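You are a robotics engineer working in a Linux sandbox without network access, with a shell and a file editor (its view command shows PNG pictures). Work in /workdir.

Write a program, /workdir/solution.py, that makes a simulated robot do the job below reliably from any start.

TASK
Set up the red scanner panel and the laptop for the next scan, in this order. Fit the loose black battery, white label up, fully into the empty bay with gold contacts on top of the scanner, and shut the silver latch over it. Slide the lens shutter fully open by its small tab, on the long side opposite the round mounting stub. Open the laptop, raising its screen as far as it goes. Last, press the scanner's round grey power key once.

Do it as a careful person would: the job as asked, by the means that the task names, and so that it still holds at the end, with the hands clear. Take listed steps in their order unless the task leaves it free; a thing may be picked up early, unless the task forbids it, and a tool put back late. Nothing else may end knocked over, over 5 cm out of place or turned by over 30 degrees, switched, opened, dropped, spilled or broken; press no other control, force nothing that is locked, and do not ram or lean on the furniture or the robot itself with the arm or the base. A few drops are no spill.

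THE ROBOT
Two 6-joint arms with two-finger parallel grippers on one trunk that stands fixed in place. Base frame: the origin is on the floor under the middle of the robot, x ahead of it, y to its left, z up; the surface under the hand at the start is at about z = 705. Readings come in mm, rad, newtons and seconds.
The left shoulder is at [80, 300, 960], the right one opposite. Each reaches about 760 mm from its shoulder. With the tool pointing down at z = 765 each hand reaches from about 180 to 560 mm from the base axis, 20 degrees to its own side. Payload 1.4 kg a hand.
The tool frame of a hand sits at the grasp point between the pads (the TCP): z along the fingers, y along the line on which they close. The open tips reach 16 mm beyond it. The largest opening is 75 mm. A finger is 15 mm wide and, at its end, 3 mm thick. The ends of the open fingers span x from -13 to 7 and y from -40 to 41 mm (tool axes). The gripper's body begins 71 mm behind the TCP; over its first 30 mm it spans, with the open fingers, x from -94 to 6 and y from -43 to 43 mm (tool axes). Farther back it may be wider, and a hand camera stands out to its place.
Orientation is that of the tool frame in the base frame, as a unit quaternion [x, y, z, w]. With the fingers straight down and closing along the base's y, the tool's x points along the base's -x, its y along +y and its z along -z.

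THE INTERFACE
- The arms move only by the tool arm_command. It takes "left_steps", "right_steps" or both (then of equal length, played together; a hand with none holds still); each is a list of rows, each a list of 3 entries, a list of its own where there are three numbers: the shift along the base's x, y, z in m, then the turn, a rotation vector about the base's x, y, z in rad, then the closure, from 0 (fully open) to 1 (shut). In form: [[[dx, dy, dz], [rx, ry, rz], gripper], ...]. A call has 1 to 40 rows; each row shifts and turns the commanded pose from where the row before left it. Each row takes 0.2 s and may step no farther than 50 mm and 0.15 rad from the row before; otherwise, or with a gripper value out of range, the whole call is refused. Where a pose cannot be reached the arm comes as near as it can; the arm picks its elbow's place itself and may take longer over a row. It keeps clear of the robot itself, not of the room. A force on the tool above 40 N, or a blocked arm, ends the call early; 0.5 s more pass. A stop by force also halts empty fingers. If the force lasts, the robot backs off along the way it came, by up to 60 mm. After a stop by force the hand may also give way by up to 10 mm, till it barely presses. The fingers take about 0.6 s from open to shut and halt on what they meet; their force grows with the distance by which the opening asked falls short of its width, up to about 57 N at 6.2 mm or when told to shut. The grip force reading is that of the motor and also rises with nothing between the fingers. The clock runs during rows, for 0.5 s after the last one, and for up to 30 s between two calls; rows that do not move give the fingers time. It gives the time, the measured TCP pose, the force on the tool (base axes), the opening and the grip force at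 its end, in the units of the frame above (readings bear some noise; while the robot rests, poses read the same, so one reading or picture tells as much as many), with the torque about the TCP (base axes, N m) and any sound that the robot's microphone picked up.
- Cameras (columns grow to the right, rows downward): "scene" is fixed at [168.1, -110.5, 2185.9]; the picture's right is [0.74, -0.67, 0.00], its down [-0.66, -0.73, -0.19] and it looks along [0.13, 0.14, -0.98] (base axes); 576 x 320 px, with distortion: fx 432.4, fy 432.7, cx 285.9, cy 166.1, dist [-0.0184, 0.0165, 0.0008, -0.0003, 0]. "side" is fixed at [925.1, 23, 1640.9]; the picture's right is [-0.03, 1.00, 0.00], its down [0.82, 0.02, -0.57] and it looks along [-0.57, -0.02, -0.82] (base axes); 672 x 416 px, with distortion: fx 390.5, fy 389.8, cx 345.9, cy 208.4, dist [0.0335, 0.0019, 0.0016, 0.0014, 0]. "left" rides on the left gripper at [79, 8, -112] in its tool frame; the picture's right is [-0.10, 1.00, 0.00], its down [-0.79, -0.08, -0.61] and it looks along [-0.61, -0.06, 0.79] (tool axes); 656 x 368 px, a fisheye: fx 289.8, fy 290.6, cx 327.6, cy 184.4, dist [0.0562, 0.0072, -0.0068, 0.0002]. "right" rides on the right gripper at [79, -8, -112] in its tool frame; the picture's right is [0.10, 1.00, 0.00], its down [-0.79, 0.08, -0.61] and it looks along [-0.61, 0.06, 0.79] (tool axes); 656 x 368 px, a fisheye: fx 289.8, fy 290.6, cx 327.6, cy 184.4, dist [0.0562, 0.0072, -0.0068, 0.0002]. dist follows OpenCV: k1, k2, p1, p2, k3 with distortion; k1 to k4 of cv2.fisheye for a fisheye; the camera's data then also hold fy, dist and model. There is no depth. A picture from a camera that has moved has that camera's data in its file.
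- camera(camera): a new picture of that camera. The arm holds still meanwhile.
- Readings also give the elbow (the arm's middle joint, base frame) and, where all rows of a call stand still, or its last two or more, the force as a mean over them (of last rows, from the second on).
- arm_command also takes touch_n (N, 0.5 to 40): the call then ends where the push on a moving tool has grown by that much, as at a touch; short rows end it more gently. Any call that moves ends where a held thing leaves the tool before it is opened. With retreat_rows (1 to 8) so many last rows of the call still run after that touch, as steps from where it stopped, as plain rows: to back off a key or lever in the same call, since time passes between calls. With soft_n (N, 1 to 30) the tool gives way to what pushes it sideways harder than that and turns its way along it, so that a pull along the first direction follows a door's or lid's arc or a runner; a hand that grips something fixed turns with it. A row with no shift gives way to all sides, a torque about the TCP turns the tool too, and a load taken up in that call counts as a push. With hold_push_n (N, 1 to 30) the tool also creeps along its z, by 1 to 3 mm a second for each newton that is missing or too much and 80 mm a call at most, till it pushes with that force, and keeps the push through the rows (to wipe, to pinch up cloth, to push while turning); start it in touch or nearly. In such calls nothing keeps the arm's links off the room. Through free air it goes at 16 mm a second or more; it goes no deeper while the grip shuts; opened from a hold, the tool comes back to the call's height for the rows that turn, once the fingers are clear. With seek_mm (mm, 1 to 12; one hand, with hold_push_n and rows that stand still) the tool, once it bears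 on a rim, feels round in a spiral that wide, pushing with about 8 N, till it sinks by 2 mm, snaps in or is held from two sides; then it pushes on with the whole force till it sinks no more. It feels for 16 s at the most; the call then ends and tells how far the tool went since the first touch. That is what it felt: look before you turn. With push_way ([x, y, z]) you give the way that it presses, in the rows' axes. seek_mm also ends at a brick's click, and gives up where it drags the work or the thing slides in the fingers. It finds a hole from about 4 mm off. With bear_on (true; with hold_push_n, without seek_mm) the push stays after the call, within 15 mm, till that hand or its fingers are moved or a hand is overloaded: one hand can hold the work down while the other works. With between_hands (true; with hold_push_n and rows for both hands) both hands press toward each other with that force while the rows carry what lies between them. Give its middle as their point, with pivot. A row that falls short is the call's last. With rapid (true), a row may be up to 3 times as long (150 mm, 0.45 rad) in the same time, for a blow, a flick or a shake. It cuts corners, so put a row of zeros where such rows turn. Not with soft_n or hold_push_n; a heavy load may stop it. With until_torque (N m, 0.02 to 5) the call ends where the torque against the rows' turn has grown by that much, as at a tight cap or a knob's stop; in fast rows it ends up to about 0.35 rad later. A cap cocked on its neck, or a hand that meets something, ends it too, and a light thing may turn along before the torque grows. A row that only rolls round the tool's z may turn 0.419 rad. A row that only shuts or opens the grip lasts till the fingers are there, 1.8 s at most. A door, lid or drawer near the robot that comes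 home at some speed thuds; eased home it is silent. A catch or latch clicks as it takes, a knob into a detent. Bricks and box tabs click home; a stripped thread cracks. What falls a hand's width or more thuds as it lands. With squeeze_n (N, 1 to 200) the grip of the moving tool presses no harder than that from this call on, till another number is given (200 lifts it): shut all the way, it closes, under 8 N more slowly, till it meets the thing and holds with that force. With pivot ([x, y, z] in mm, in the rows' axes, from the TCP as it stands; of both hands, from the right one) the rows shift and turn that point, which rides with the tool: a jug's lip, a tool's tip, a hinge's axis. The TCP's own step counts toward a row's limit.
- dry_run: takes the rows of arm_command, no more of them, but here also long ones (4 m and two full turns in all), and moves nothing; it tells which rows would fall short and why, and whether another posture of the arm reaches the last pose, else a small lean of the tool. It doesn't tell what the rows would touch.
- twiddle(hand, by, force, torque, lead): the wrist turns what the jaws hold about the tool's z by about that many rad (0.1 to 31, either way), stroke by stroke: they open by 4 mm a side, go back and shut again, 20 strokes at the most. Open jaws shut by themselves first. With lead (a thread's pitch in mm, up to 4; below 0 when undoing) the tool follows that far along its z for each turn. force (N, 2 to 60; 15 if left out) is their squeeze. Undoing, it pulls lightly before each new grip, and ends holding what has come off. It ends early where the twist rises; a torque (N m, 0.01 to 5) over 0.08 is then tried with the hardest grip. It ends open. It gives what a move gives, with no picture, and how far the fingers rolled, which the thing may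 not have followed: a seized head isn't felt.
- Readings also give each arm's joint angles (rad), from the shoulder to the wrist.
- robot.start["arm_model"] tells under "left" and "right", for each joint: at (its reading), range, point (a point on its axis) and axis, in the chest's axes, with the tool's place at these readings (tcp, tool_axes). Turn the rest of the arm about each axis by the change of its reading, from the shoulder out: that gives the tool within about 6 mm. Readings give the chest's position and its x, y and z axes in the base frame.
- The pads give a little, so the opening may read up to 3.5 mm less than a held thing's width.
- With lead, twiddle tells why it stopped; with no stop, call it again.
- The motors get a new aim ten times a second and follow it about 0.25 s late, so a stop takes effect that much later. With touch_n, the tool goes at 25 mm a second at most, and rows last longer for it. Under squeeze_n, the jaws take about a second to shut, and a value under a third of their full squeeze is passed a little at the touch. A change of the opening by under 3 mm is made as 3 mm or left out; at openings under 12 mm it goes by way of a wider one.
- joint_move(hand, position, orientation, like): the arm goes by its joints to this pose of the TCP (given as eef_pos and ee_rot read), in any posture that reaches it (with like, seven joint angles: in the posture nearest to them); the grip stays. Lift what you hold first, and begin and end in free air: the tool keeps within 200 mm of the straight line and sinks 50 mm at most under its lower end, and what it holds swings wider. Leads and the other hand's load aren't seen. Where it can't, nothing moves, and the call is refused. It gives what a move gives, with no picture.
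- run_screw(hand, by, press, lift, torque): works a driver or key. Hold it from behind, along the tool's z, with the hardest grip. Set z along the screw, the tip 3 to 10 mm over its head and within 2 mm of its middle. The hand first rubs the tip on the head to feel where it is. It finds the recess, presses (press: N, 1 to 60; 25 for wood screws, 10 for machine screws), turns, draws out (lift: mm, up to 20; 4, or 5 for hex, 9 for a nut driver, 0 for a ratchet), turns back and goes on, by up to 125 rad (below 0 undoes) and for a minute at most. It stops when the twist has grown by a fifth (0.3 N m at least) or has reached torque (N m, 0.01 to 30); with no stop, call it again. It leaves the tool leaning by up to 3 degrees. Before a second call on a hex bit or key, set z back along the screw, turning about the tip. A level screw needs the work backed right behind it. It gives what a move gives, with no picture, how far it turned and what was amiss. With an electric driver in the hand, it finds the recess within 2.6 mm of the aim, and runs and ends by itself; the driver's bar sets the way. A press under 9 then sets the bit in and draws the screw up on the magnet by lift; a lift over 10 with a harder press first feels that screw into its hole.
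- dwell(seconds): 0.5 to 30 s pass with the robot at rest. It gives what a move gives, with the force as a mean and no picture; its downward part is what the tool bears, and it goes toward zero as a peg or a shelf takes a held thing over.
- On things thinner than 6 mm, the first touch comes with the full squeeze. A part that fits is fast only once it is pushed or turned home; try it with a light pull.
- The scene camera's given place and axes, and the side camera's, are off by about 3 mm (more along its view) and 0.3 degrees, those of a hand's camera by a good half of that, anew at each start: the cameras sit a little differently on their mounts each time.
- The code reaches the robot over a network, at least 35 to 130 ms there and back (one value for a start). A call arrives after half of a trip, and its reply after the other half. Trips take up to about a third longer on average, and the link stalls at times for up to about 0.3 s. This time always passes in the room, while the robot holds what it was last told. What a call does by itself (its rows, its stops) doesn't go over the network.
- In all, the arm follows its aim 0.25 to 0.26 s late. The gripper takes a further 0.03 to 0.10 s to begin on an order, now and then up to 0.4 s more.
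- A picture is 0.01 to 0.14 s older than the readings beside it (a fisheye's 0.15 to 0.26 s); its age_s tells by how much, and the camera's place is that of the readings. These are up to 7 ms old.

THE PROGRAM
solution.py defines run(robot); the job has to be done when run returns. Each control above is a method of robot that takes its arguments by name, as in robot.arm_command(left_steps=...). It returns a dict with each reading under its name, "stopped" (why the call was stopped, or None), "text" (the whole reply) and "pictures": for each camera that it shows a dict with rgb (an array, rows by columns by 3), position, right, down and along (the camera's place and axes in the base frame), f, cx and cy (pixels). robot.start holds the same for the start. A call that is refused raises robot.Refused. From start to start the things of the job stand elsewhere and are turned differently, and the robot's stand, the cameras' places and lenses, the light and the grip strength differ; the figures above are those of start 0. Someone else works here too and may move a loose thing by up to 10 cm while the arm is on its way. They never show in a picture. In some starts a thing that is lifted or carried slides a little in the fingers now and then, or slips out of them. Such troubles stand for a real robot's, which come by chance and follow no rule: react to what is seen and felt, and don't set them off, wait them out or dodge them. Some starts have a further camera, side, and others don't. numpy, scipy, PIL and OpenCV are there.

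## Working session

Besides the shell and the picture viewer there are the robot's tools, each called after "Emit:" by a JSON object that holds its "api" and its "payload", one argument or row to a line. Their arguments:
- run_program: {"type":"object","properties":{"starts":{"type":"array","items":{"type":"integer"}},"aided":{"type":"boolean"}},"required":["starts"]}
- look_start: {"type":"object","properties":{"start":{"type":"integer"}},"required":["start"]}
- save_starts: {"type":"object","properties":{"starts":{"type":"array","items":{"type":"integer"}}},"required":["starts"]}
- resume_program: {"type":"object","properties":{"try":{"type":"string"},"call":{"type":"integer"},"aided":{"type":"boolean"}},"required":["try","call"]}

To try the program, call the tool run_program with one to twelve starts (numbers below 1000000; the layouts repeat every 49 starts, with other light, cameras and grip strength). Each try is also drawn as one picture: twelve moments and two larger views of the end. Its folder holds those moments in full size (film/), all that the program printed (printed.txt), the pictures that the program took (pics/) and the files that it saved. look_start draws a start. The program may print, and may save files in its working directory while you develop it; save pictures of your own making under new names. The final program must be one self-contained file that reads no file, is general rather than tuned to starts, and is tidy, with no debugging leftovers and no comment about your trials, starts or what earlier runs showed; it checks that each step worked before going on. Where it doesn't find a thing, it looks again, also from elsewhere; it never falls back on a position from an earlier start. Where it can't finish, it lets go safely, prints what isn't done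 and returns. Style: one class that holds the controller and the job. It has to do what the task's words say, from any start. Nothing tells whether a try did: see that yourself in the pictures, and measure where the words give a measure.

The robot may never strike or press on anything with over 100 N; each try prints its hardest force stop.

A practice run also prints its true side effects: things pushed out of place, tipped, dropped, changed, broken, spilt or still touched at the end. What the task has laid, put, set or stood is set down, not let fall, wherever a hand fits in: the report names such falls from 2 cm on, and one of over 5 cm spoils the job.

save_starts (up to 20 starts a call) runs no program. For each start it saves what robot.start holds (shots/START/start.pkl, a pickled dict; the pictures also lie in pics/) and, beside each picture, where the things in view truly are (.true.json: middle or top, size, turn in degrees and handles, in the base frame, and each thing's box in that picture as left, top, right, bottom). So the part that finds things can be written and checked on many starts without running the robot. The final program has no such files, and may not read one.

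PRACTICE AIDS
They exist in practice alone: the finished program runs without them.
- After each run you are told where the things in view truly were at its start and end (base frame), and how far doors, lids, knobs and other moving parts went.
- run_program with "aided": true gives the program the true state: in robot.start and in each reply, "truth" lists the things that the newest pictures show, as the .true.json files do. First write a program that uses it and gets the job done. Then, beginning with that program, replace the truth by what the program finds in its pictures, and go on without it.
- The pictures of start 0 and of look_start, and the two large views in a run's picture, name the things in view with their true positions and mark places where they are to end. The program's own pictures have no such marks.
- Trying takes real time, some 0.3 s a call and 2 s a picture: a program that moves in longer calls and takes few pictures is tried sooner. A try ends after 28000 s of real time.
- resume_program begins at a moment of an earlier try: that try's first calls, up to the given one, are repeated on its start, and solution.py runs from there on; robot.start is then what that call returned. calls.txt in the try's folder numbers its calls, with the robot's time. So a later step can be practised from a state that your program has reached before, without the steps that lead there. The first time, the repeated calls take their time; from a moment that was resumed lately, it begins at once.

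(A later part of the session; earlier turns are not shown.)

Emit:
{"api": "run_program", "payload": {
  "starts": [333,407],
  "aided": true
}}

```text
start 333: the program ran to its end; ended at 146 s after 124 calls; force stops 0; side effects: none; picture: runs/063_start333/film.png
truly, at the start (base frame, mm): red scanner panel middle [462.0, 59.0, 755.0], turned 103.0 degrees; battery latch middle [413.0, 36.0, 811.0], turned to 90.0 degrees (shut 0.0, open 90.0); lens shutter middle [447.0, 184.0, 742.0], slid to 0.0 (shut 0.0, open 34.0); laptop lid middle [563.0, 549.0, 815.0], turned to 30.0 degrees (shut 0.0, open 110.0); scanner power key middle [590.0, 47.0, 775.0], slid to -0.0 (shut 0.0, open 2.0); battery pack middle [212.0, 283.0, 720.0], turned -45.0 degrees; laptop space key middle [497.0, 561.0, 738.0], slid to -0.0 (shut 0.0, open 2.0); laptop middle [527.0, 553.0, 725.0], turned -42.0 degrees; scanner scan key middle [551.0, 38.0, 775.0], slid to -0.0 (shut 0.0, open 2.0); laptop enter key middle [624.0, 496.0, 738.0], slid to -0.0 (shut 0.0, open 2.0); laptop escape key middle [475.0, 710.0, 738.0], slid to -0.0 (shut 0.0, open 2.0)
truly, at the end (base frame, mm): red scanner panel middle [453.0, 64.0, 755.0], turned 100.0 degrees; battery latch middle [403.0, 43.0, 811.0], turned to 90.0 degrees (shut 0.0, open 90.0); lens shutter middle [443.0, 190.0, 742.0], slid to 0.0 (shut 0.0, open 34.0); laptop lid middle [563.0, 549.0, 815.0], turned to 30.0 degrees (shut 0.0, open 110.0); scanner power key middle [580.0, 47.0, 775.0], slid to -0.0 (shut 0.0, open 2.0)
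truly, parts that move: battery latch turns from 0 (shut) to 90 (open) degrees: 90 at the start, 89.9 to 90 on the way, 90 at the end; lens shutter slides from 0 (shut) to 34 (open) mm: 0 at the start, 0 to 0 on the way, 0 at the end; laptop lid turns from 0 (shut) to 110 (open) degrees: 30 at the start, 30 to 30 on the way, 30 at the end; scanner power key slides from 0 (shut) to 2 (open) mm: -0 at the start, -0 to -0 on the way, -0 at the end; laptop space key slides from 0 (shut) to 2 (open) mm: -0 at the start, -0 to -0 on the way, -0 at the end; scanner scan key slides from 0 (shut) to 2 (open) mm: -0 at the start, -0 to -0 on the way, -0 at the end; laptop enter key slides from 0 (shut) to 2 (open) mm: -0 at the start, -0 to -0 on the way, -0 at the end; laptop escape key slides from 0 (shut) to 2 (open) mm: -0 at the start, -0 to -0 on the way, -0 at the end

start 407: the program ran to its end; ended at 463 s after 370 calls; force stops 0; side effects: battery is still touched; picture: runs/063_start407/film.png
truly, at the start (base frame, mm): red scanner panel middle [286.0, -70.0, 755.0], turned -21.0 degrees; battery latch middle [294.0, -16.0, 811.0], turned to 90.0 degrees (shut 0.0, open 90.0); lens shutter middle [399.0, -127.0, 742.0], slid to 0.0 (shut 0.0, open 34.0); laptop lid middle [737.0, 140.0, 815.0], turned to 30.0 degrees (shut 0.0, open 110.0); scanner power key middle [206.0, -170.0, 775.0], slid to -0.0 (shut 0.0, open 2.0); battery pack middle [300.0, 200.0, 720.0], turned -90.0 degrees; scanner scan key middle [220.0, -132.0, 775.0], slid to -0.0 (shut 0.0, open 2.0); laptop space key middle [698.0, 196.0, 738.0], slid to -0.0 (shut 0.0, open 2.0); laptop middle [714.0, 168.0, 725.0], turned -87.0 degrees; laptop escape key middle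 [788.0, 316.0, 738.0], slid to -0.0 (shut 0.0, open 2.0); laptop cord middle [616.0, 431.0, 540.0]; laptop enter key middle [742.0, 60.0, 738.0], slid to -0.0 (shut 0.0, open 2.0)
truly, at the end (base frame, mm): red scanner panel middle [279.0, -64.0, 755.0], turned -18.0 degrees; battery latch middle [284.0, -10.0, 811.0], turned to 90.0 degrees (shut 0.0, open 90.0); lens shutter middle [394.0, -116.0, 742.0], slid to 0.0 (shut 0.0, open 34.0); laptop lid middle [737.0, 140.0, 815.0], turned to 30.0 degrees (shut 0.0, open 110.0); scanner power key middle [203.0, -167.0, 775.0], slid to -0.0 (shut 0.0, open 2.0); battery pack middle [269.0, 46.0, 810.0], turned -19.0 degrees; scanner scan key middle [216.0, -129.0, 775.0], slid to -0.0 (shut 0.0, open 2.0)
truly, parts that move: battery latch turns from 0 (shut) to 90 (open) degrees: 90 at the start, 89.8 to 90 on the way, 90 at the end; lens shutter slides from 0 (shut) to 34 (open) mm: 0 at the start, 0 to 0 on the way, 0 at the end; laptop lid turns from 0 (shut) to 110 (open) degrees: 30 at the start, 30 to 30 on the way, 30 at the end; scanner power key slides from 0 (shut) to 2 (open) mm: -0 at the start, -0 to -0 on the way, -0 at the end; scanner scan key slides from 0 (shut) to 2 (open) mm: -0 at the start, -0 to -0 on the way, -0 at the end; laptop space key slides from 0 (shut) to 2 (open) mm: -0 at the start, -0 to -0 on the way, -0 at the end; laptop escape key slides from 0 (shut) to 2 (open) mm: -0 at the start, -0 to -0 on the way, -0 at the end; laptop enter key slides from 0 (shut) to 2 (open) mm: -0 at the start, -0 to -0 on the way, -0 at the end
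```

```bash
cd /workdir && for s in 333 407; do echo == $s; grep -E '^(T |SUM|side|Trace|  File|[A-Za-z]*Error)' runs/063_start$s/printed.txt; done
```

```text
== 333
side -1 [ 9.9 16.3] eye [-43.  77. 261.] soft [7.7 4.7 3.8]
T G [0. 0. 0.] OK [2.8 -5.0 11.8 -5.2 -8.6] [-2.0 4.9 10.9 -4.8 -9.1] [-2.4 3.8 4.2 -0.5 -0.2] [-0.3 1.3 3.8 -0.8 -0.2] [-0.4 1.4 3.4 -0.6 -0.2]
T F [0. 0. 0.] OK [3.2 -4.2 11.6 -4.2 -6.7] [-3.0 4.7 9.0 -3.5 -7.2] [-3.5 4.9 4.2 -0.2 -0.5] [-0.6 0.8 3.6 -0.7 -0.6] [-0.9 0.4 4.8 -1.0 -0.7]
SUM G .
SUM F .
== 407
side -1 [16.3 19.2] eye [-48.  79. 267.] soft [7.8 3.6 2.6]
T G [0. 0. 0.] OK [0.3 -3.7 7.3 -4.8 -8.1] [-4.8 1.6 8.5 -4.8 -8.9] [-5.8 -0.0 -0.3 -0.7 1.0] [-3.3 -0.8 -1.2 -0.5 0.6] [-0.3 1.3 0.1 -0.3 0.1]
T F [0. 0. 0.] OK [5.4 -3.9 8.0 -3.9 -7.6] [-4.5 4.1 7.0 -3.5 -6.2] [-4.1 1.9 -0.5 -0.2 0.8] [-0.8 0.5 -0.7 -0.4 0.3] [-0.3 0.8 1.7 -0.3 0.3]
T H [0. 0. 0.] OK [4.8 -4.2 10.2 -6.0 -10.1] [-3.9 2.3 9.3 -5.9 -10.3] [-4.7 0.5 0.8 -0.4 0.7] [-1.9 -0.3 -0.3 -0.4 0.4] [-0.0 1.0 2.3 -0.1 0.1]
T G [-1.3  0.9  0.4] OK [1.7 -2.1 8.1 -5.0 -8.6] [-3.0 3.3 8.7 -4.5 -9.4] [-3.8 1.2 1.3 -0.6 0.4] [-1.2 0.7 -0.1 -0.5 0.3] [0.0 1.0 2.8 -0.2 0.1]
T F [-1.3  0.9  0.4] OK [2.4 -3.0 9.9 -4.1 -7.0] [-4.6 3.2 7.9 -3.9 -7.2] [-3.9 1.0 1.7 -0.6 0.7] [-1.4 -0.1 1.6 -0.8 0.4] [-0.3 1.0 4.1 -0.4 0.3]
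T H [-1.3  0.9  0.4] OK [3.7 -2.4 11.1 -6.3 -10.1] [-3.2 3.9 10.6 -5.8 -10.3] [-4.1 2.2 2.0 -0.5 0.7] [-1.6 1.6 1.2 -0.4 0.3] [0.0 1.1 3.8 -0.2 -0.0]
T G [-0.5  0.6  0.4] OK [4.3 -2.9 11.2 -5.1 -9.0] [-3.6 3.1 10.3 -5.0 -9.0] [-4.2 1.0 2.5 -0.5 0.6] [-1.7 0.3 1.3 -0.5 0.2] [0.1 1.2 4.0 -0.1 0.0]
T F [-0.5  0.6  0.4] OK [6.2 -4.5 10.7 -4.3 -7.9] [-3.9 3.0 7.8 -3.7 -7.1] [-3.4 0.7 1.8 -0.3 0.4] [-1.1 0.1 1.7 -0.5 0.3] [-0.0 1.2 4.0 -0.3 0.2]
T H [-0.5  0.6  0.4] OK [4.9 -3.6 11.9 -6.5 -10.3] [-2.9 3.7 11.0 -5.7 -10.2] [-3.3 1.2 2.6 -0.5 0.3] [-1.9 1.4 1.4 -0.3 0.3] [-0.1 1.3 3.8 -0.2 0.1]
SUM G ...
SUM F ...
SUM H ...
side -1 [16.3 20.8] eye [-44.  15. 245.] soft [5.7 8.2 2.6]
T G [0. 0. 0.] OK [5.5 -3.0 11.4 -4.6 -8.9] [-5.9 3.4 8.8 -4.3 -7.8] [-4.2 3.1 1.6 0.3 0.2] [-1.3 1.1 0.1 0.1 0.2] [0.1 0.4 1.2 0.0 -0.3]
T F [0. 0. 0.] OK [4.3 -2.5 8.8 -3.5 -7.0] [-5.8 3.8 9.2 -3.5 -6.0] [-4.1 3.0 1.8 0.4 -0.1] [-0.5 0.4 -0.1 -0.1 -0.3] [0.3 0.6 1.1 0.1 -0.4]
T H [0. 0. 0.] -- [3.7 -2.2 9.9 -5.7 -10.0] [-3.3 2.8 9.3 -5.5 -9.2] [-2.9 3.0 5.0 0.4 -0.1] [-0.7 2.0 3.8 0.3 -0.1] [-0.9 1.6 3.1 3.1 -0.4]
T G [-1.3  0.9  0.4] OK [3.0 -0.7 12.1 -4.5 -9.0] [-4.3 3.4 11.2 -4.8 -8.3] [-3.4 3.4 4.0 0.4 0.1] [-0.3 1.0 0.6 -0.1 -0.0] [0.2 0.5 1.3 0.1 -0.2]
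T F [-1.3  0.9  0.4] OK [1.7 -3.4 7.4 -4.3 -7.0] [-3.6 3.8 7.5 -3.7 -6.3] [-3.0 3.4 2.3 -0.2 -0.2] [0.9 -0.1 0.6 -0.4 -0.4] [0.3 0.4 1.2 0.1 -0.5]
T H [-1.3  0.9  0.4] OK [2.5 -1.1 11.3 -5.6 -10.0] [-4.1 3.9 10.8 -5.6 -9.3] [-3.1 3.6 3.2 0.2 -0.3] [-1.3 1.6 0.2 0.1 0.1] [0.2 0.7 1.1 0.2 -0.2]
T G [-0.5  0.6  0.4] OK [3.6 -4.8 10.0 -5.2 -9.0] [-4.8 3.6 9.9 -4.7 -7.9] [-3.6 2.8 1.3 0.4 0.3] [-0.8 1.2 0.0 0.1 0.1] [0.2 0.7 0.9 0.1 -0.3]
T F [-0.5  0.6  0.4] OK [4.0 -2.0 8.4 -3.6 -7.0] [-4.5 3.5 7.9 -3.9 -6.3] [-2.9 2.5 1.6 0.1 0.1] [0.7 -0.6 0.3 -0.3 -0.1] [0.3 0.6 0.9 0.1 -0.4]
T H [-0.5  0.6  0.4] OK [3.0 -2.6 9.6 -5.8 -10.4] [-5.3 3.9 8.8 -5.3 -9.2] [-3.7 2.8 1.6 0.2 -0.1] [-1.1 1.3 0.2 -0.0 -0.1] [0.3 0.7 1.0 0.2 -0.5]
SUM G ...
SUM F ...
SUM H X..
```

```bash
cd /workdir && grep -vE '^\s*$' runs/063_start333/printed.txt | cut -c1-200 | tail -32; cat src/90_job.py
```

```text
T G [0. 0. 0.] OK [2.8 -5.0 11.8 -5.2 -8.6] [-2.0 4.9 10.9 -4.8 -9.1] [-2.4 3.8 4.2 -0.5 -0.2] [-0.3 1.3 3.8 -0.8 -0.2] [-0.4 1.4 3.4 -0.6 -0.2]
  HEARD 86.2 pop
  see 23 left ('label',) 1.00 33 True
  see 23 left ('scanner', 'latch') 0.97 78 True
  HEARD 98.3 snap
  see 24 left ('label',) 1.00 33 True
  see 24 left ('scanner', 'latch') 1.00 84 True
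T F [0. 0. 0.] OK [3.2 -4.2 11.6 -4.2 -6.7] [-3.0 4.7 9.0 -3.5 -7.2] [-3.5 4.9 4.2 -0.2 -0.5] [-0.6 0.8 3.6 -0.7 -0.6] [-0.9 0.4 4.8 -1.0 -0.7]
  HEARD 107.6 pop
  see 25 left ('label',) 1.00 35 True
  see 25 left ('scanner', 'latch') 0.94 73 True
SUM G .
SUM F .
Mishap: the left hand has met something
set down at [ 45. 105.  71.   0.   0.  45.]
  see 26 left ('label',) 1.00 35 True
  see 26 left ('scanner', 'latch') 0.89 90 True
  see 28 scene ('scanner',) 0.88 125 True
  see 28 side ('scanner',) 0.83 88 True
  see 30 scene ('laptop',) 0.94 46 True
  see 30 side ('laptop',) 0.21 4 False
  see 31 left ('scanner',) 0.97 112 True
pick label left pitch 0 [ 0.  0. 28.] battery at [346.4  88.  775.8   0.    0.  145. ]
  see 32 left ('scanner',) 0.94 85 True
  see 32 left ('label',) 1.00 36 True
  see 33 left ('scanner',) 0.91 85 True
  see 33 left ('label',) 1.00 36 True
Mishap: the battery slipped out of the fingers
  see 35 scene ('scanner',) 0.87 124 True
  see 35 side ('scanner',) 0.81 83 True
  see 37 scene ('laptop',) 0.94 46 True
  see 37 side ('laptop',) 0.21 4 False

    # ---------------------------------------------------------------------------- job

    def recover(self):
        """Lets go of all, the battery on the table or the scanner, takes the hands away and looks again."""
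        for hand in filter(self.is_out, SIDE):
            self.relax(hand)
            if self.holder == hand:
                self.put_aside(hand)
            elif self.closure[hand] == 1 and self.width(hand) > 3:
                self.grip(hand, min(self.width(hand) + 20, OPEN))
            self.park(hand)
        for name in filter(self.anchor.__contains__, ('scanner', 'laptop')):
            self.see_fixed(name)

    def attempt(self, step):
        """Does a step, and begins it anew after a mishap; True once it is seen to be done."""
        for _ in range(3):
            try:
                return step()
            except (RuntimeError, self.robot.Refused) as mishap:
                print('Mishap:', mishap)
            try:
                self.recover()
            except (RuntimeError, self.robot.Refused) as mishap:
                print('Mishap:', mishap)
        return False

    def do_job(self):
        steps = {'find the scanner and the laptop': self.survey,
                 'fit the battery': self.fit_battery,
                 'shut the latch': self.shut_latch,
                 'open the shutter': self.open_shutter,
                 'open the laptop': self.open_laptop,
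                 'press the power key': self.press_power_key}
        for name, step in steps.items():
            if not self.attempt(step):
                break
            self.done.append(name)
            self.note('DONE ' + name, None)
        left = list(steps)[len(self.done):]
        left += [f'slide the {name} back to its place' for name in list(self.home)
                 if not self.attempt(lambda: self.put_back(name))]
        for hand in SIDE:
            self.attempt(lambda: self.park(hand))
        print('Not done: ' + ', '.join(left) if left else 'All is done.')


def run(robot):
    ScanSetup(robot).do_job()
```

```bash
cd /workdir && ls && wc -l src/*.py && cat src/60_battery.py
```

```text
__pycache__
exp
pics
runs
shots
solution.py
src
src_bak_1130
start0
tools
v
   348 src/10_geometry.py
   207 src/20_vision.py
   319 src/30_filter.py
   260 src/40_motion.py
   119 src/50_find.py
   289 src/60_battery.py
   133 src/70_controls.py
    94 src/75_laptop.py
   166 src/80_drag.py
    50 src/90_job.py
  1985 total

    # ------------------------------------------------------------------------ battery

    def faces(self):
        """Which face of the battery may be up: once it has been moved, it may be tipped."""
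        return ['label'] if self.taken_from is None else ['label', *ROLLS]

    def see_battery(self, view, near, radius=140):
        """Finds the battery near a point; a sure match of any face goes before a doubtful one."""
        floors = (TABLE + RED_TOP, TABLE) if near[2] > TABLE + 55 else (TABLE, TABLE + RED_TOP)
        self.face = next((face for strict in (0.25, 0) for face in self.faces() for floor in floors
                          if self.detect(view, face, near[:2], radius, floor, strict=strict)), None)
        if self.face == 'label':
            self.read_label(view)
        return self.face

    def read_label(self, view):
        """Tells which way round the battery lies by its label, whose upper line holds most of the ink."""
        pixels = project(view, carry(inverse(self.camera_frame(view)) @ self.frame('battery'), LABEL)).reshape(24, -1, 2)
        light, shown = sample(view['planes'][LIGHT], pixels), (sample(view['free'], pixels) > 0.9).all(0)
        ink = (1 - light / (cv2.morphologyEx(light, cv2.MORPH_CLOSE, np.ones((9, 9))) + 1e-3)) * shown
        if ink[13:22, 4:-4].mean() > ink[2:11, 4:-4].mean() + 0.005:
            self.anchor['battery'] = self.anchor['battery'] @ turn('z', np.pi)
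            signs = np.ones(len(self.state))
            signs[SLOT['battery']] = -1, -1, 1, -1, -1, 1
            self.state, self.spread = self.state * signs, self.spread * np.outer(signs, signs)

    def battery_places(self):
        """Where to look for the battery: where it was, where a fixed camera shows its like, and then all over."""
        if 'battery' in self.anchor:
            yield carry(self.frame('battery'), [0, 0, 32])
        for hand in SIDE:
            self.park(hand)
        for view in [self.look(camera) for camera in self.fixed_cameras]:
            for face in self.faces():
                if self.detect(view, face, (400, 50), 420):
                    yield carry(self.frame('battery'), [0, 0, 32])
        yield carry(self.frame('scanner'), [20, 0, 100])
        yield from LOOKOUTS

    def find_battery(self):
        eye = None
        for point in self.battery_places():
            view = self.inspect(point, distances=(215, 255) if eye is None else (255, 320), shun=eye)
            self.correct(view, 'scanner')
            if self.see_battery(view, point, 140 if eye is None else 200):
                return
            eye = self.camera_frame(view)[:3, 3]
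        raise RuntimeError('the battery is not to be seen')

    def stops(self, spot, shares=(0,)):
        """Free places for the battery on top of the scanner, and on the table by shares of the way to the laptop."""
        x, y, yaw = grid((25, 45, 70), (-100, -30, 105), np.arange(0, 360, 45) * DEG)
        yaws = heading(spot) + np.arange(0, 360, 45 if len(shares) < 2 else 20) * DEG
        way = (self.frame('laptop') @ MIDDLE['laptop'] - spot)[:2, 3]
        stops = [self.frame('scanner') @ shift(x, y, RED_TOP) @ turn('z', yaw)]
        stops += [shift(*spot[:2, 3] + share * way, TABLE) @ turn('z', yaws) for share in shares]
        stops = np.concatenate(stops)
        return stops[self.room_around('battery', stops) > 10]

    def plan_chain(self, goals, scores, final):
        """The hand, the grasp and the goal of the first carry of the best chain that ends where final is finite.

        The scores are those of the grasps at the battery's place and then at each of the goals.
        """
        ease = np.array([(np.minimum(row, scores[1:]) - self.grasp_cost).max((1, 2)) for row in scores])
        choices = direct = np.minimum(ease, final)
        for _ in range(3):
            choices = np.maximum(direct, np.minimum(ease + 8, choices[1:].max(1)) - 7)
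        goal = choices[0].argmax()
        carries = np.minimum(scores[0], scores[1 + goal]) - self.grasp_cost
        hand, grasp = np.unravel_index(carries.argmax(), carries.shape)
        return (list(SIDE)[hand], grasp, goals[goal]) if np.isfinite(choices[0, goal]) else None

    def plan_carry(self):
        """The next carry on the way to the bay: to the bay itself (None), or to a stop for a better grasp."""
        battery, scanner, stops = self.frame('battery'), self.frame('scanner'), []
        scores = self.grasp_scores([battery, scanner @ BAY])
        dips = scanner @ np.array([[dipped(side, 0, 5, 1)] for side in (1, -1)]) @ GRASPS
        scores[1][np.array([self.joint_room(hand, backward(hand, dips)).max(0) < 0.04 for hand in SIDE])] = -np.inf
        if not np.isfinite(scores.max((1, 2))).all():
            return None
        if (scores.min(0) - self.grasp_cost).max() < 6:
            stops = self.stops(battery)
            scores = np.concatenate([scores, self.grasp_scores(stops)])
        return self.plan_chain([None, *stops], scores, [np.inf] + [-np.inf] * len(stops))

    def plan_stow(self, shares=()):
        """A carry that lays the battery down at any of its stops."""
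        stops = self.stops(self.frame('battery'), shares)
        return self.plan_chain(stops, self.grasp_scores([self.frame('battery'), *stops]), np.inf)

    def plan_righting(self):
        """A carry toward standing a tipped battery on its end, such that it can then be taken from another side."""
        stops = self.stops(self.frame('battery'), TABLE_STOPS)
        scores = self.grasp_scores([self.frame('battery'), *stops])
        ends = np.concatenate([stops @ shift(z=42) @ turn('x', side * np.pi / 2) @ shift(z=-15) for side in (1, -1)])
        onward = np.max([self.grasp_scores(rolled(ends, angle)) for angle in ROLLS[self.face]], 0)
        worth = np.minimum(onward, scores.max(0)).max((1, 2)) - 3 * is_up(ends)
        ends, worth = ends[worth > -np.inf], worth[worth > -np.inf]
        return self.plan_chain([*stops, *ends], np.array([*scores, *self.grasp_scores(ends)]),
                               [-np.inf] * len(stops) + list(worth))

    def grasp_scores(self, places):
        """The scores of all grasps of the battery, by place, hand and grasp."""
        scores = []
        for pose in places:
            paths = shift(z=np.linspace(0, hover_height(pose), 3)) @ (pose @ GRASPS)[:, None]
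            touch = ('battery', 'rim', 'strip', 'scanner') if is_up(pose) else ('battery',)
            scores.append([self.rate(hand, paths, GAPE, touch, {'battery': pose}, 1.0) for hand in SIDE])
        return np.array(scores)

    def follow_battery(self, view):
        """Corrects the battery's place by a hand that hovers over it; searches for it if it is not there."""
        self.correct(view, 'scanner')
        self.doubt('battery', [2, 2, 0, 0, 0, 0.03] if self.face != 'end' else [1, 0, 1, 0, 0.02, 0])
        if self.face == 'end':
            self.correct(view, 'back')
        elif not self.correct(view, self.face, share=0.85 if self.face == 'label' else 0.6, least=20):
            self.see_battery(view, self.frame('battery')[:3, 3])
        elif self.face == 'label':
            self.read_label(view)

    def pick(self, hand, index):
        """Takes the battery with one of the grasps; False if it is not seen where the plan took it to be."""
        self.calibrate(hand)
        planned, face, grasp = self.frame('battery'), self.face, GRASPS[index]
        heights = (hover_height(planned), 24, 0) if face == 'label' else (hover_height(planned), 0)
        self.travel(hand, shift(z=heights[0]) @ planned @ grasp, GAPE)
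        for above, below in zip(heights, heights[1:]):
            self.follow_battery(self.look(hand))
            change = inverse(planned) @ self.frame('battery')
            if self.face != face or norm(change[:2, 3]) > 15 or abs(heading(change)) > 10 * DEG:
                self.grasp_cost[norm(GRASPS[:, :3, 2] - grasp[:3, 2]) < 0.01] += 3 * (not self.face)
                self.move(hand, shift(z=heights[0] - above + 10) @ self.tool(hand))
                return False
            pose = self.frame('battery') @ grasp
            self.settle(hand, shift(z=above) @ pose, 2.5, 2)
            self.settle(hand, shift(z=below) @ pose, 1.5, 3)
        self.grip(hand, 0)
        if not (33 if face == 'label' else 24) < self.width(hand) < 42:
            raise RuntimeError('the fingers missed the battery')
        self.taken_from = self.frame('battery')
        held = inverse(self.tool(hand) @ inverse(grasp)) @ self.taken_from
        self.place('battery', self.tool(hand) @ inverse(grasp) @ shift(0, *held[1:3, 3]), [1, 2, 2, 0.03, 0.01, 0.01], hand)
        self.move(hand, shift(z=35) @ pose)
        self.see_held(hand)
        return True

    def see_held(self, hand):
        """Measures how the battery sits in the fingers, where it may have slid, and where the scanner is."""
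        view = self.look(hand)
        self.doubt('battery', [0.1, 2, 3, 0.04, 0.002, 0.002] if self.face == 'label' else [0.1, 0.4, 0.4, 0.01, 0, 0])
        if self.face == 'label' and not self.correct(view, 'label', share=0.8):
            self.doubt('battery', [0.3, 5, 5, 0.15, 0.01, 0.01])
            self.correct(view, 'label', share=0.7)
        self.doubt(hand + ' play', PLAY)
        if not self.correct(view, 'scanner', 'latch'):
            self.correct(view, 'scanner')

    def held(self):
        """The battery's pose in the tool that holds it."""
        return inverse(self.tool(self.holder)) @ self.frame('battery')

    def holding_at(self, pose):
        """The tool pose that puts the held battery at the pose."""
        return pose @ inverse(self.held())

    def let_go(self, hand):
        """Opens the fingers round the battery, which stands on something, and draws them out."""
        self.holder, pose = 'room', self.frame('battery')
        self.place('battery', pose, [2, 2, 2, 0.04, 0.04, 0.04])
        self.relax(hand)
        self.grip(hand, GAPE)
        self.move(hand, shift(z=45) @ self.tool(hand))

    def set_down(self, hand, pose):
        """Sets the held battery down at the pose."""
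        offset = inverse(self.frame('scanner')) @ pose
        self.travel(hand, self.holding_at(shift(z=35) @ pose))
        self.see_held(hand)
        pose = self.frame('scanner') @ offset if is_up(pose) else pose
        self.settle(hand, self.holding_at(shift(z=35) @ pose), 2, 1)
        self.move(hand, self.holding_at(shift(z=-12) @ pose), pace=8)
        self.let_go(hand)

    def put_aside(self, hand):
        """Sets the held battery down on the scanner or where it was taken from, whichever is handier."""
        spots = self.stops(self.taken_from)
        paths = shift(z=np.array([35, 0])) @ self.holding_at(spots)[:, None]
        way = norm((spots - self.frame('battery'))[:, :3, 3])
        index = self.best_path(paths, way / 30, GAPE, [hand], touch=('scanner', 'table'))[1]
        if index is None:
            raise RuntimeError('there is no place to set the battery down')
        self.set_down(hand, spots[index])

    def in_bay(self):
        """How far the battery is from its seat: sideways, upward and by its tilt."""
        seat = inverse(self.frame('scanner') @ BAY) @ self.frame('battery')
        return norm(seat[:2, 3]), seat[2, 3], angle_between(seat[:3, 2], UP)

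    def is_seated(self):
        """Whether the battery is seen in its seat, or near it after it was heard to snap in."""
        snapped = 'snap' in self.heard and 'pop' not in self.heard
        return np.less(self.in_bay(), np.multiply((3, 2.5, 3 * DEG), 2 if snapped else 1)).all()

    def insert(self, hand):
        """Dips a corner of the held battery into the bay, slides it to the walls, levels it and presses it home."""
        def tool(*dip):
            return self.holding_at(self.frame('scanner') @ dipped(*dip))

        self.travel(hand, shift(z=45) @ tool(1, 5, 0, 0))
        self.see_held(hand)
        paths = np.array([[tool(side, 4, 12, 1), tool(side, 0, 5, 1)] for side in (1, -1)])
        scores = np.maximum(self.rate(hand, paths, self.width(hand), ('rim', 'strip', 'post', 'bar')),
                            self.joint_room(hand, backward(hand, paths)).min(1) - 9)
        side = (1, -1)[scores.argmax()]
        for _ in range(4):
            self.settle(hand, tool(side, 4, 15, 1), 2, 2)
            self.see_held(hand)
            self.settle(hand, tool(side, 4, 11, 1), 1.5, 3)
            self.note('hover', False)
            self.heard, sag = '', self.aim[hand] - self.read_joints(hand)
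            self.settle(hand, tool(side, 4, 1.5, 1), 2.5, 2, pace=6)
            self.note('down', False)
            self.move(hand, tool(side, -8, 2, 1), tool(side, -6, -2, 0), tool(side, 0, -8, 0), pace=6)
            self.note('in', False)
            for force in (8, 8):
                if 'snap' not in self.heard and self.in_bay()[1] < 5:
                    self.play(hand, [self.aim[hand] + self.give(hand, -force * UP)], 8)
            self.relax(hand)
            self.doubt('scanner', NUDGED)
            self.see_held(hand)
            self.note('end', False)
            if 'snap' in self.heard or self.is_seated():
                self.let_go(hand)
                return
            self.play(hand, [self.read_joints(hand) + sag], 10, still=0)
            self.move(hand, shift(z=12) @ self.tool(hand), pace=8)
        raise RuntimeError('the battery does not go into the bay')

    def next_carry(self):
        """Plans a carry. A scanner that lies too far off is slid nearer first, with the battery on top of it."""
        if self.face != 'label':
            return self.plan_righting() if self.face in ROLLS else self.plan_stow(TABLE_STOPS)
        if not self.plan_carry():
            if is_up(self.frame('battery')):
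                self.place('battery', self.frame('battery'), [2, 2, 1, 0.01, 0.01, 0.04], 'scanner')
            elif self.plan_stow():
                return self.plan_stow()
            self.bring_within_reach('scanner', self.plan_key, self.plan_shutter, self.plan_carry)
        return self.plan_carry()

    def shift_battery(self, hand, goal):
        """Sets the held battery down on its way; if it then stands on its end, chooses the side to take it from."""
        self.set_down(hand, goal)
        if self.face == 'end':
            self.face = None
        elif goal[2, 2] < 0.5:
            poses = rolled(self.frame('battery') @ shift(z=4 * (self.face == 'flank')), ROLLS[self.face])
            self.face = 'end'
            for pose in poses:
                self.place('battery', pose, [2, 1, 2, 0.01, 0.04, 0.01])
                if self.next_carry():
                    break

    def fit_battery(self):
        if self.holder in SIDE:
            self.put_aside(self.holder)
        self.face = None
        for _ in range(14):
            if not self.face:
                self.find_battery()
            plan = self.next_carry()
            if not plan:
                raise RuntimeError('the battery is out of reach')
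            hand, grasp, goal = plan
            if not self.pick(hand, grasp):
                continue
            if goal is not None:
                self.shift_battery(hand, goal)
                continue
            self.insert(hand)
            self.correct(self.look(hand), 'scanner', 'label')
            self.note('left', False)
            if self.is_seated():
                self.place('battery', self.frame('scanner') @ BAY, [0.5] * 3 + [0.005] * 3, 'scanner')
                return True
        return False
```

```bash
cd /workdir && cat exp/e27.py && cat src/90_job.py && cat tools/build.sh
```

```text
def run(robot): guarded(robot, job)
def dip2(side, inward, height, pitch, roll):
    corner = np.array([19 * side, 42, 0])
    tilt = turn('x', -pitch * DEG) @ turn('y', DEG * side * roll)
    return BAY @ at(corner + [-side * inward, -inward, height]) @ tilt @ at(-corner)
SEQ = {
 'G': (5, 9, 2.5, 3.5, [(4, 3.5), (3, 2.5), (1, 1.5)]),
 'F': (4, 7, 1.5, 2.5, [(4.5, 5), (3, 3.5), (0, 0)]),
 'H': (6, 10, 1.5, 3.5, [(4, 4.5), (3, 3.5), (1, 2.5)]),
}
def trials(j, hand):
    rng = np.random.default_rng(1); R = {}
    off = np.eye(4); index = np.argmin(norm((GRASPS - inverse(j.held()))[:, :3].reshape(-1, 12) * np.tile([60, 60, 60, 1], 3)))
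    tool = lambda *d: j.holding_at(j.frame('scanner') @ off @ dip2(*d))
    j.travel(hand, shift(z=45) @ tool(1, 0, 0, 0, 0)); j.see_held(hand)
    paths = np.array([[tool(side, 0, 12, 5, 9), tool(side, 0, 5, 5, 9)] for side in (1, -1)])
    scores = np.maximum(j.rate(hand, paths, j.width(hand), ('rim', 'strip', 'post', 'bar')), j.joint_room(hand, backward(hand, paths)).min(1) - 9)
    side = (1, -1)[scores.argmax()]
    S = j.frame('scanner')[:3, :3]
    print('side', side, scores.round(1), 'eye', carry(inverse(j.frame('scanner')), carry(j.tool(hand), CAMERA[:3, 3])).round(), 'soft', softness(hand, j.joints(hand), S.T).round(1))
    pos = lambda: '[' + ' '.join('%.1f' % v for v in j.rel(j.frame('scanner') @ BAY, j.frame('battery'))[:5]) + ']'
    try:
      for r in range(3):
        off = shift(*rng.normal(0, 1.0, 3) * (r > 0))
        for name, (p, q, h, tol, forces) in SEQ.items():
            j.settle(hand, tool(side, 0, 15, p, q), 2, 2); j.see_held(hand)
            j.settle(hand, tool(side, 4, 11, p, q), 1.5, 3)
            j.heard, sag = '', j.aim[hand] - j.read_joints(hand)
            start, ahead = tool(side, 4, h, p, q), 0
            j.settle(hand, start, tol, 2, pace=6); log = pos()
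            for dip, force in zip(((-2, h, p, q), (-1, -2, 0, 0), (0, -8, 0, 0)), forces):
                goal, give = tool(side, *dip), j.give(hand, S[:, :2] @ np.multiply(force, [side, 1]))
                j.play(hand, j.aims(hand, [goal], start, give - ahead), 8, still=0); start, ahead = goal, give
                log += ' ' + pos()
            for force in (8, 8):
                if 'snap' not in j.heard and j.in_bay()[1] < 6: j.play(hand, [j.aim[hand] + j.give(hand, -force * UP)], 8)
            ok = 'snap' in j.heard
            j.relax(hand); j.doubt('scanner', NUDGED); j.see_held(hand)
            R[name] = R.get(name, '') + ('.' if ok else 'X')
            print('T', name, off[:3, 3].round(1), 'OK' if ok else '--', log, pos())
            if ok:
                j.grip(hand, GAPE); j.settle(hand, j.frame('scanner') @ BAY @ GRASPS[index], 1.5, 3); sag = j.aim[hand] - j.read_joints(hand); j.grip(hand, 0)
                j.place('battery', j.frame('scanner') @ BAY, [1, 2, 2, 0.03, 0.01, 0.01], hand)
            else: j.play(hand, [j.read_joints(hand) + sag], 10, still=0)
            j.heard = ''
            for _ in range(5):
                j.move(hand, shift(z=14) @ j.tool(hand), pace=8)
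                if j.in_bay()[1] > 8 and (not ok or 'pop' in j.heard): break
            j.doubt('scanner', NUDGED)
    finally:
        for k, v in R.items(): print('SUM', k, v)
    raise Over
def job(j):
    Dbg.insert = trials
    j.attempt(j.survey)
    try: j.attempt(j.fit_battery)
    except Over: pass

    # ---------------------------------------------------------------------------- job

    def recover(self):
        """Lets go of all, the battery on the table or the scanner, takes the hands away and looks again."""
        for hand in filter(self.is_out, SIDE):
            self.relax(hand)
            if self.holder == hand:
                self.put_aside(hand)
            elif self.closure[hand] == 1 and self.width(hand) > 3:
                self.grip(hand, min(self.width(hand) + 20, OPEN))
            self.park(hand)
        for name in filter(self.anchor.__contains__, ('scanner', 'laptop')):
            self.see_fixed(name)

    def attempt(self, step):
        """Does a step, and begins it anew after a mishap; True once it is seen to be done."""
        for _ in range(3):
            try:
                return step()
            except (RuntimeError, self.robot.Refused) as mishap:
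                print('Mishap:', mishap)
            try:
                self.recover()
            except (RuntimeError, self.robot.Refused) as mishap:
                print('Mishap:', mishap)
        return False

    def do_job(self):
        steps = {'find the scanner and the laptop': self.survey,
                 'fit the battery': self.fit_battery,
                 'shut the latch': self.shut_latch,
                 'open the shutter': self.open_shutter,
                 'open the laptop': self.open_laptop,
                 'press the power key': self.press_power_key}
        for name, step in steps.items():
            if not self.attempt(step):
                break
            self.done.append(name)
            self.note('DONE ' + name, None)
        left = list(steps)[len(self.done):]
        left += [f'slide the {name} back to its place' for name in list(self.home)
                 if not self.attempt(lambda: self.put_back(name))]
        for hand in SIDE:
            self.attempt(lambda: self.park(hand))
        print('Not done: ' + ', '.join(left) if left else 'All is done.')


def run(robot):
    ScanSetup(robot).do_job()
#!/bin/bash
# build.sh [experiment]: concatenates src/*.py (and the debug class plus an experiment) into solution.py
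cd /workdir; cat src/*.py | grep -v '^ *self\.note(' > tools/sol.py
if [ -n "$1" ]; then cat src/*.py tools/dbg.py $1 > solution.py; else cp tools/sol.py solution.py; fi
python3 -m py_compile solution.py
```

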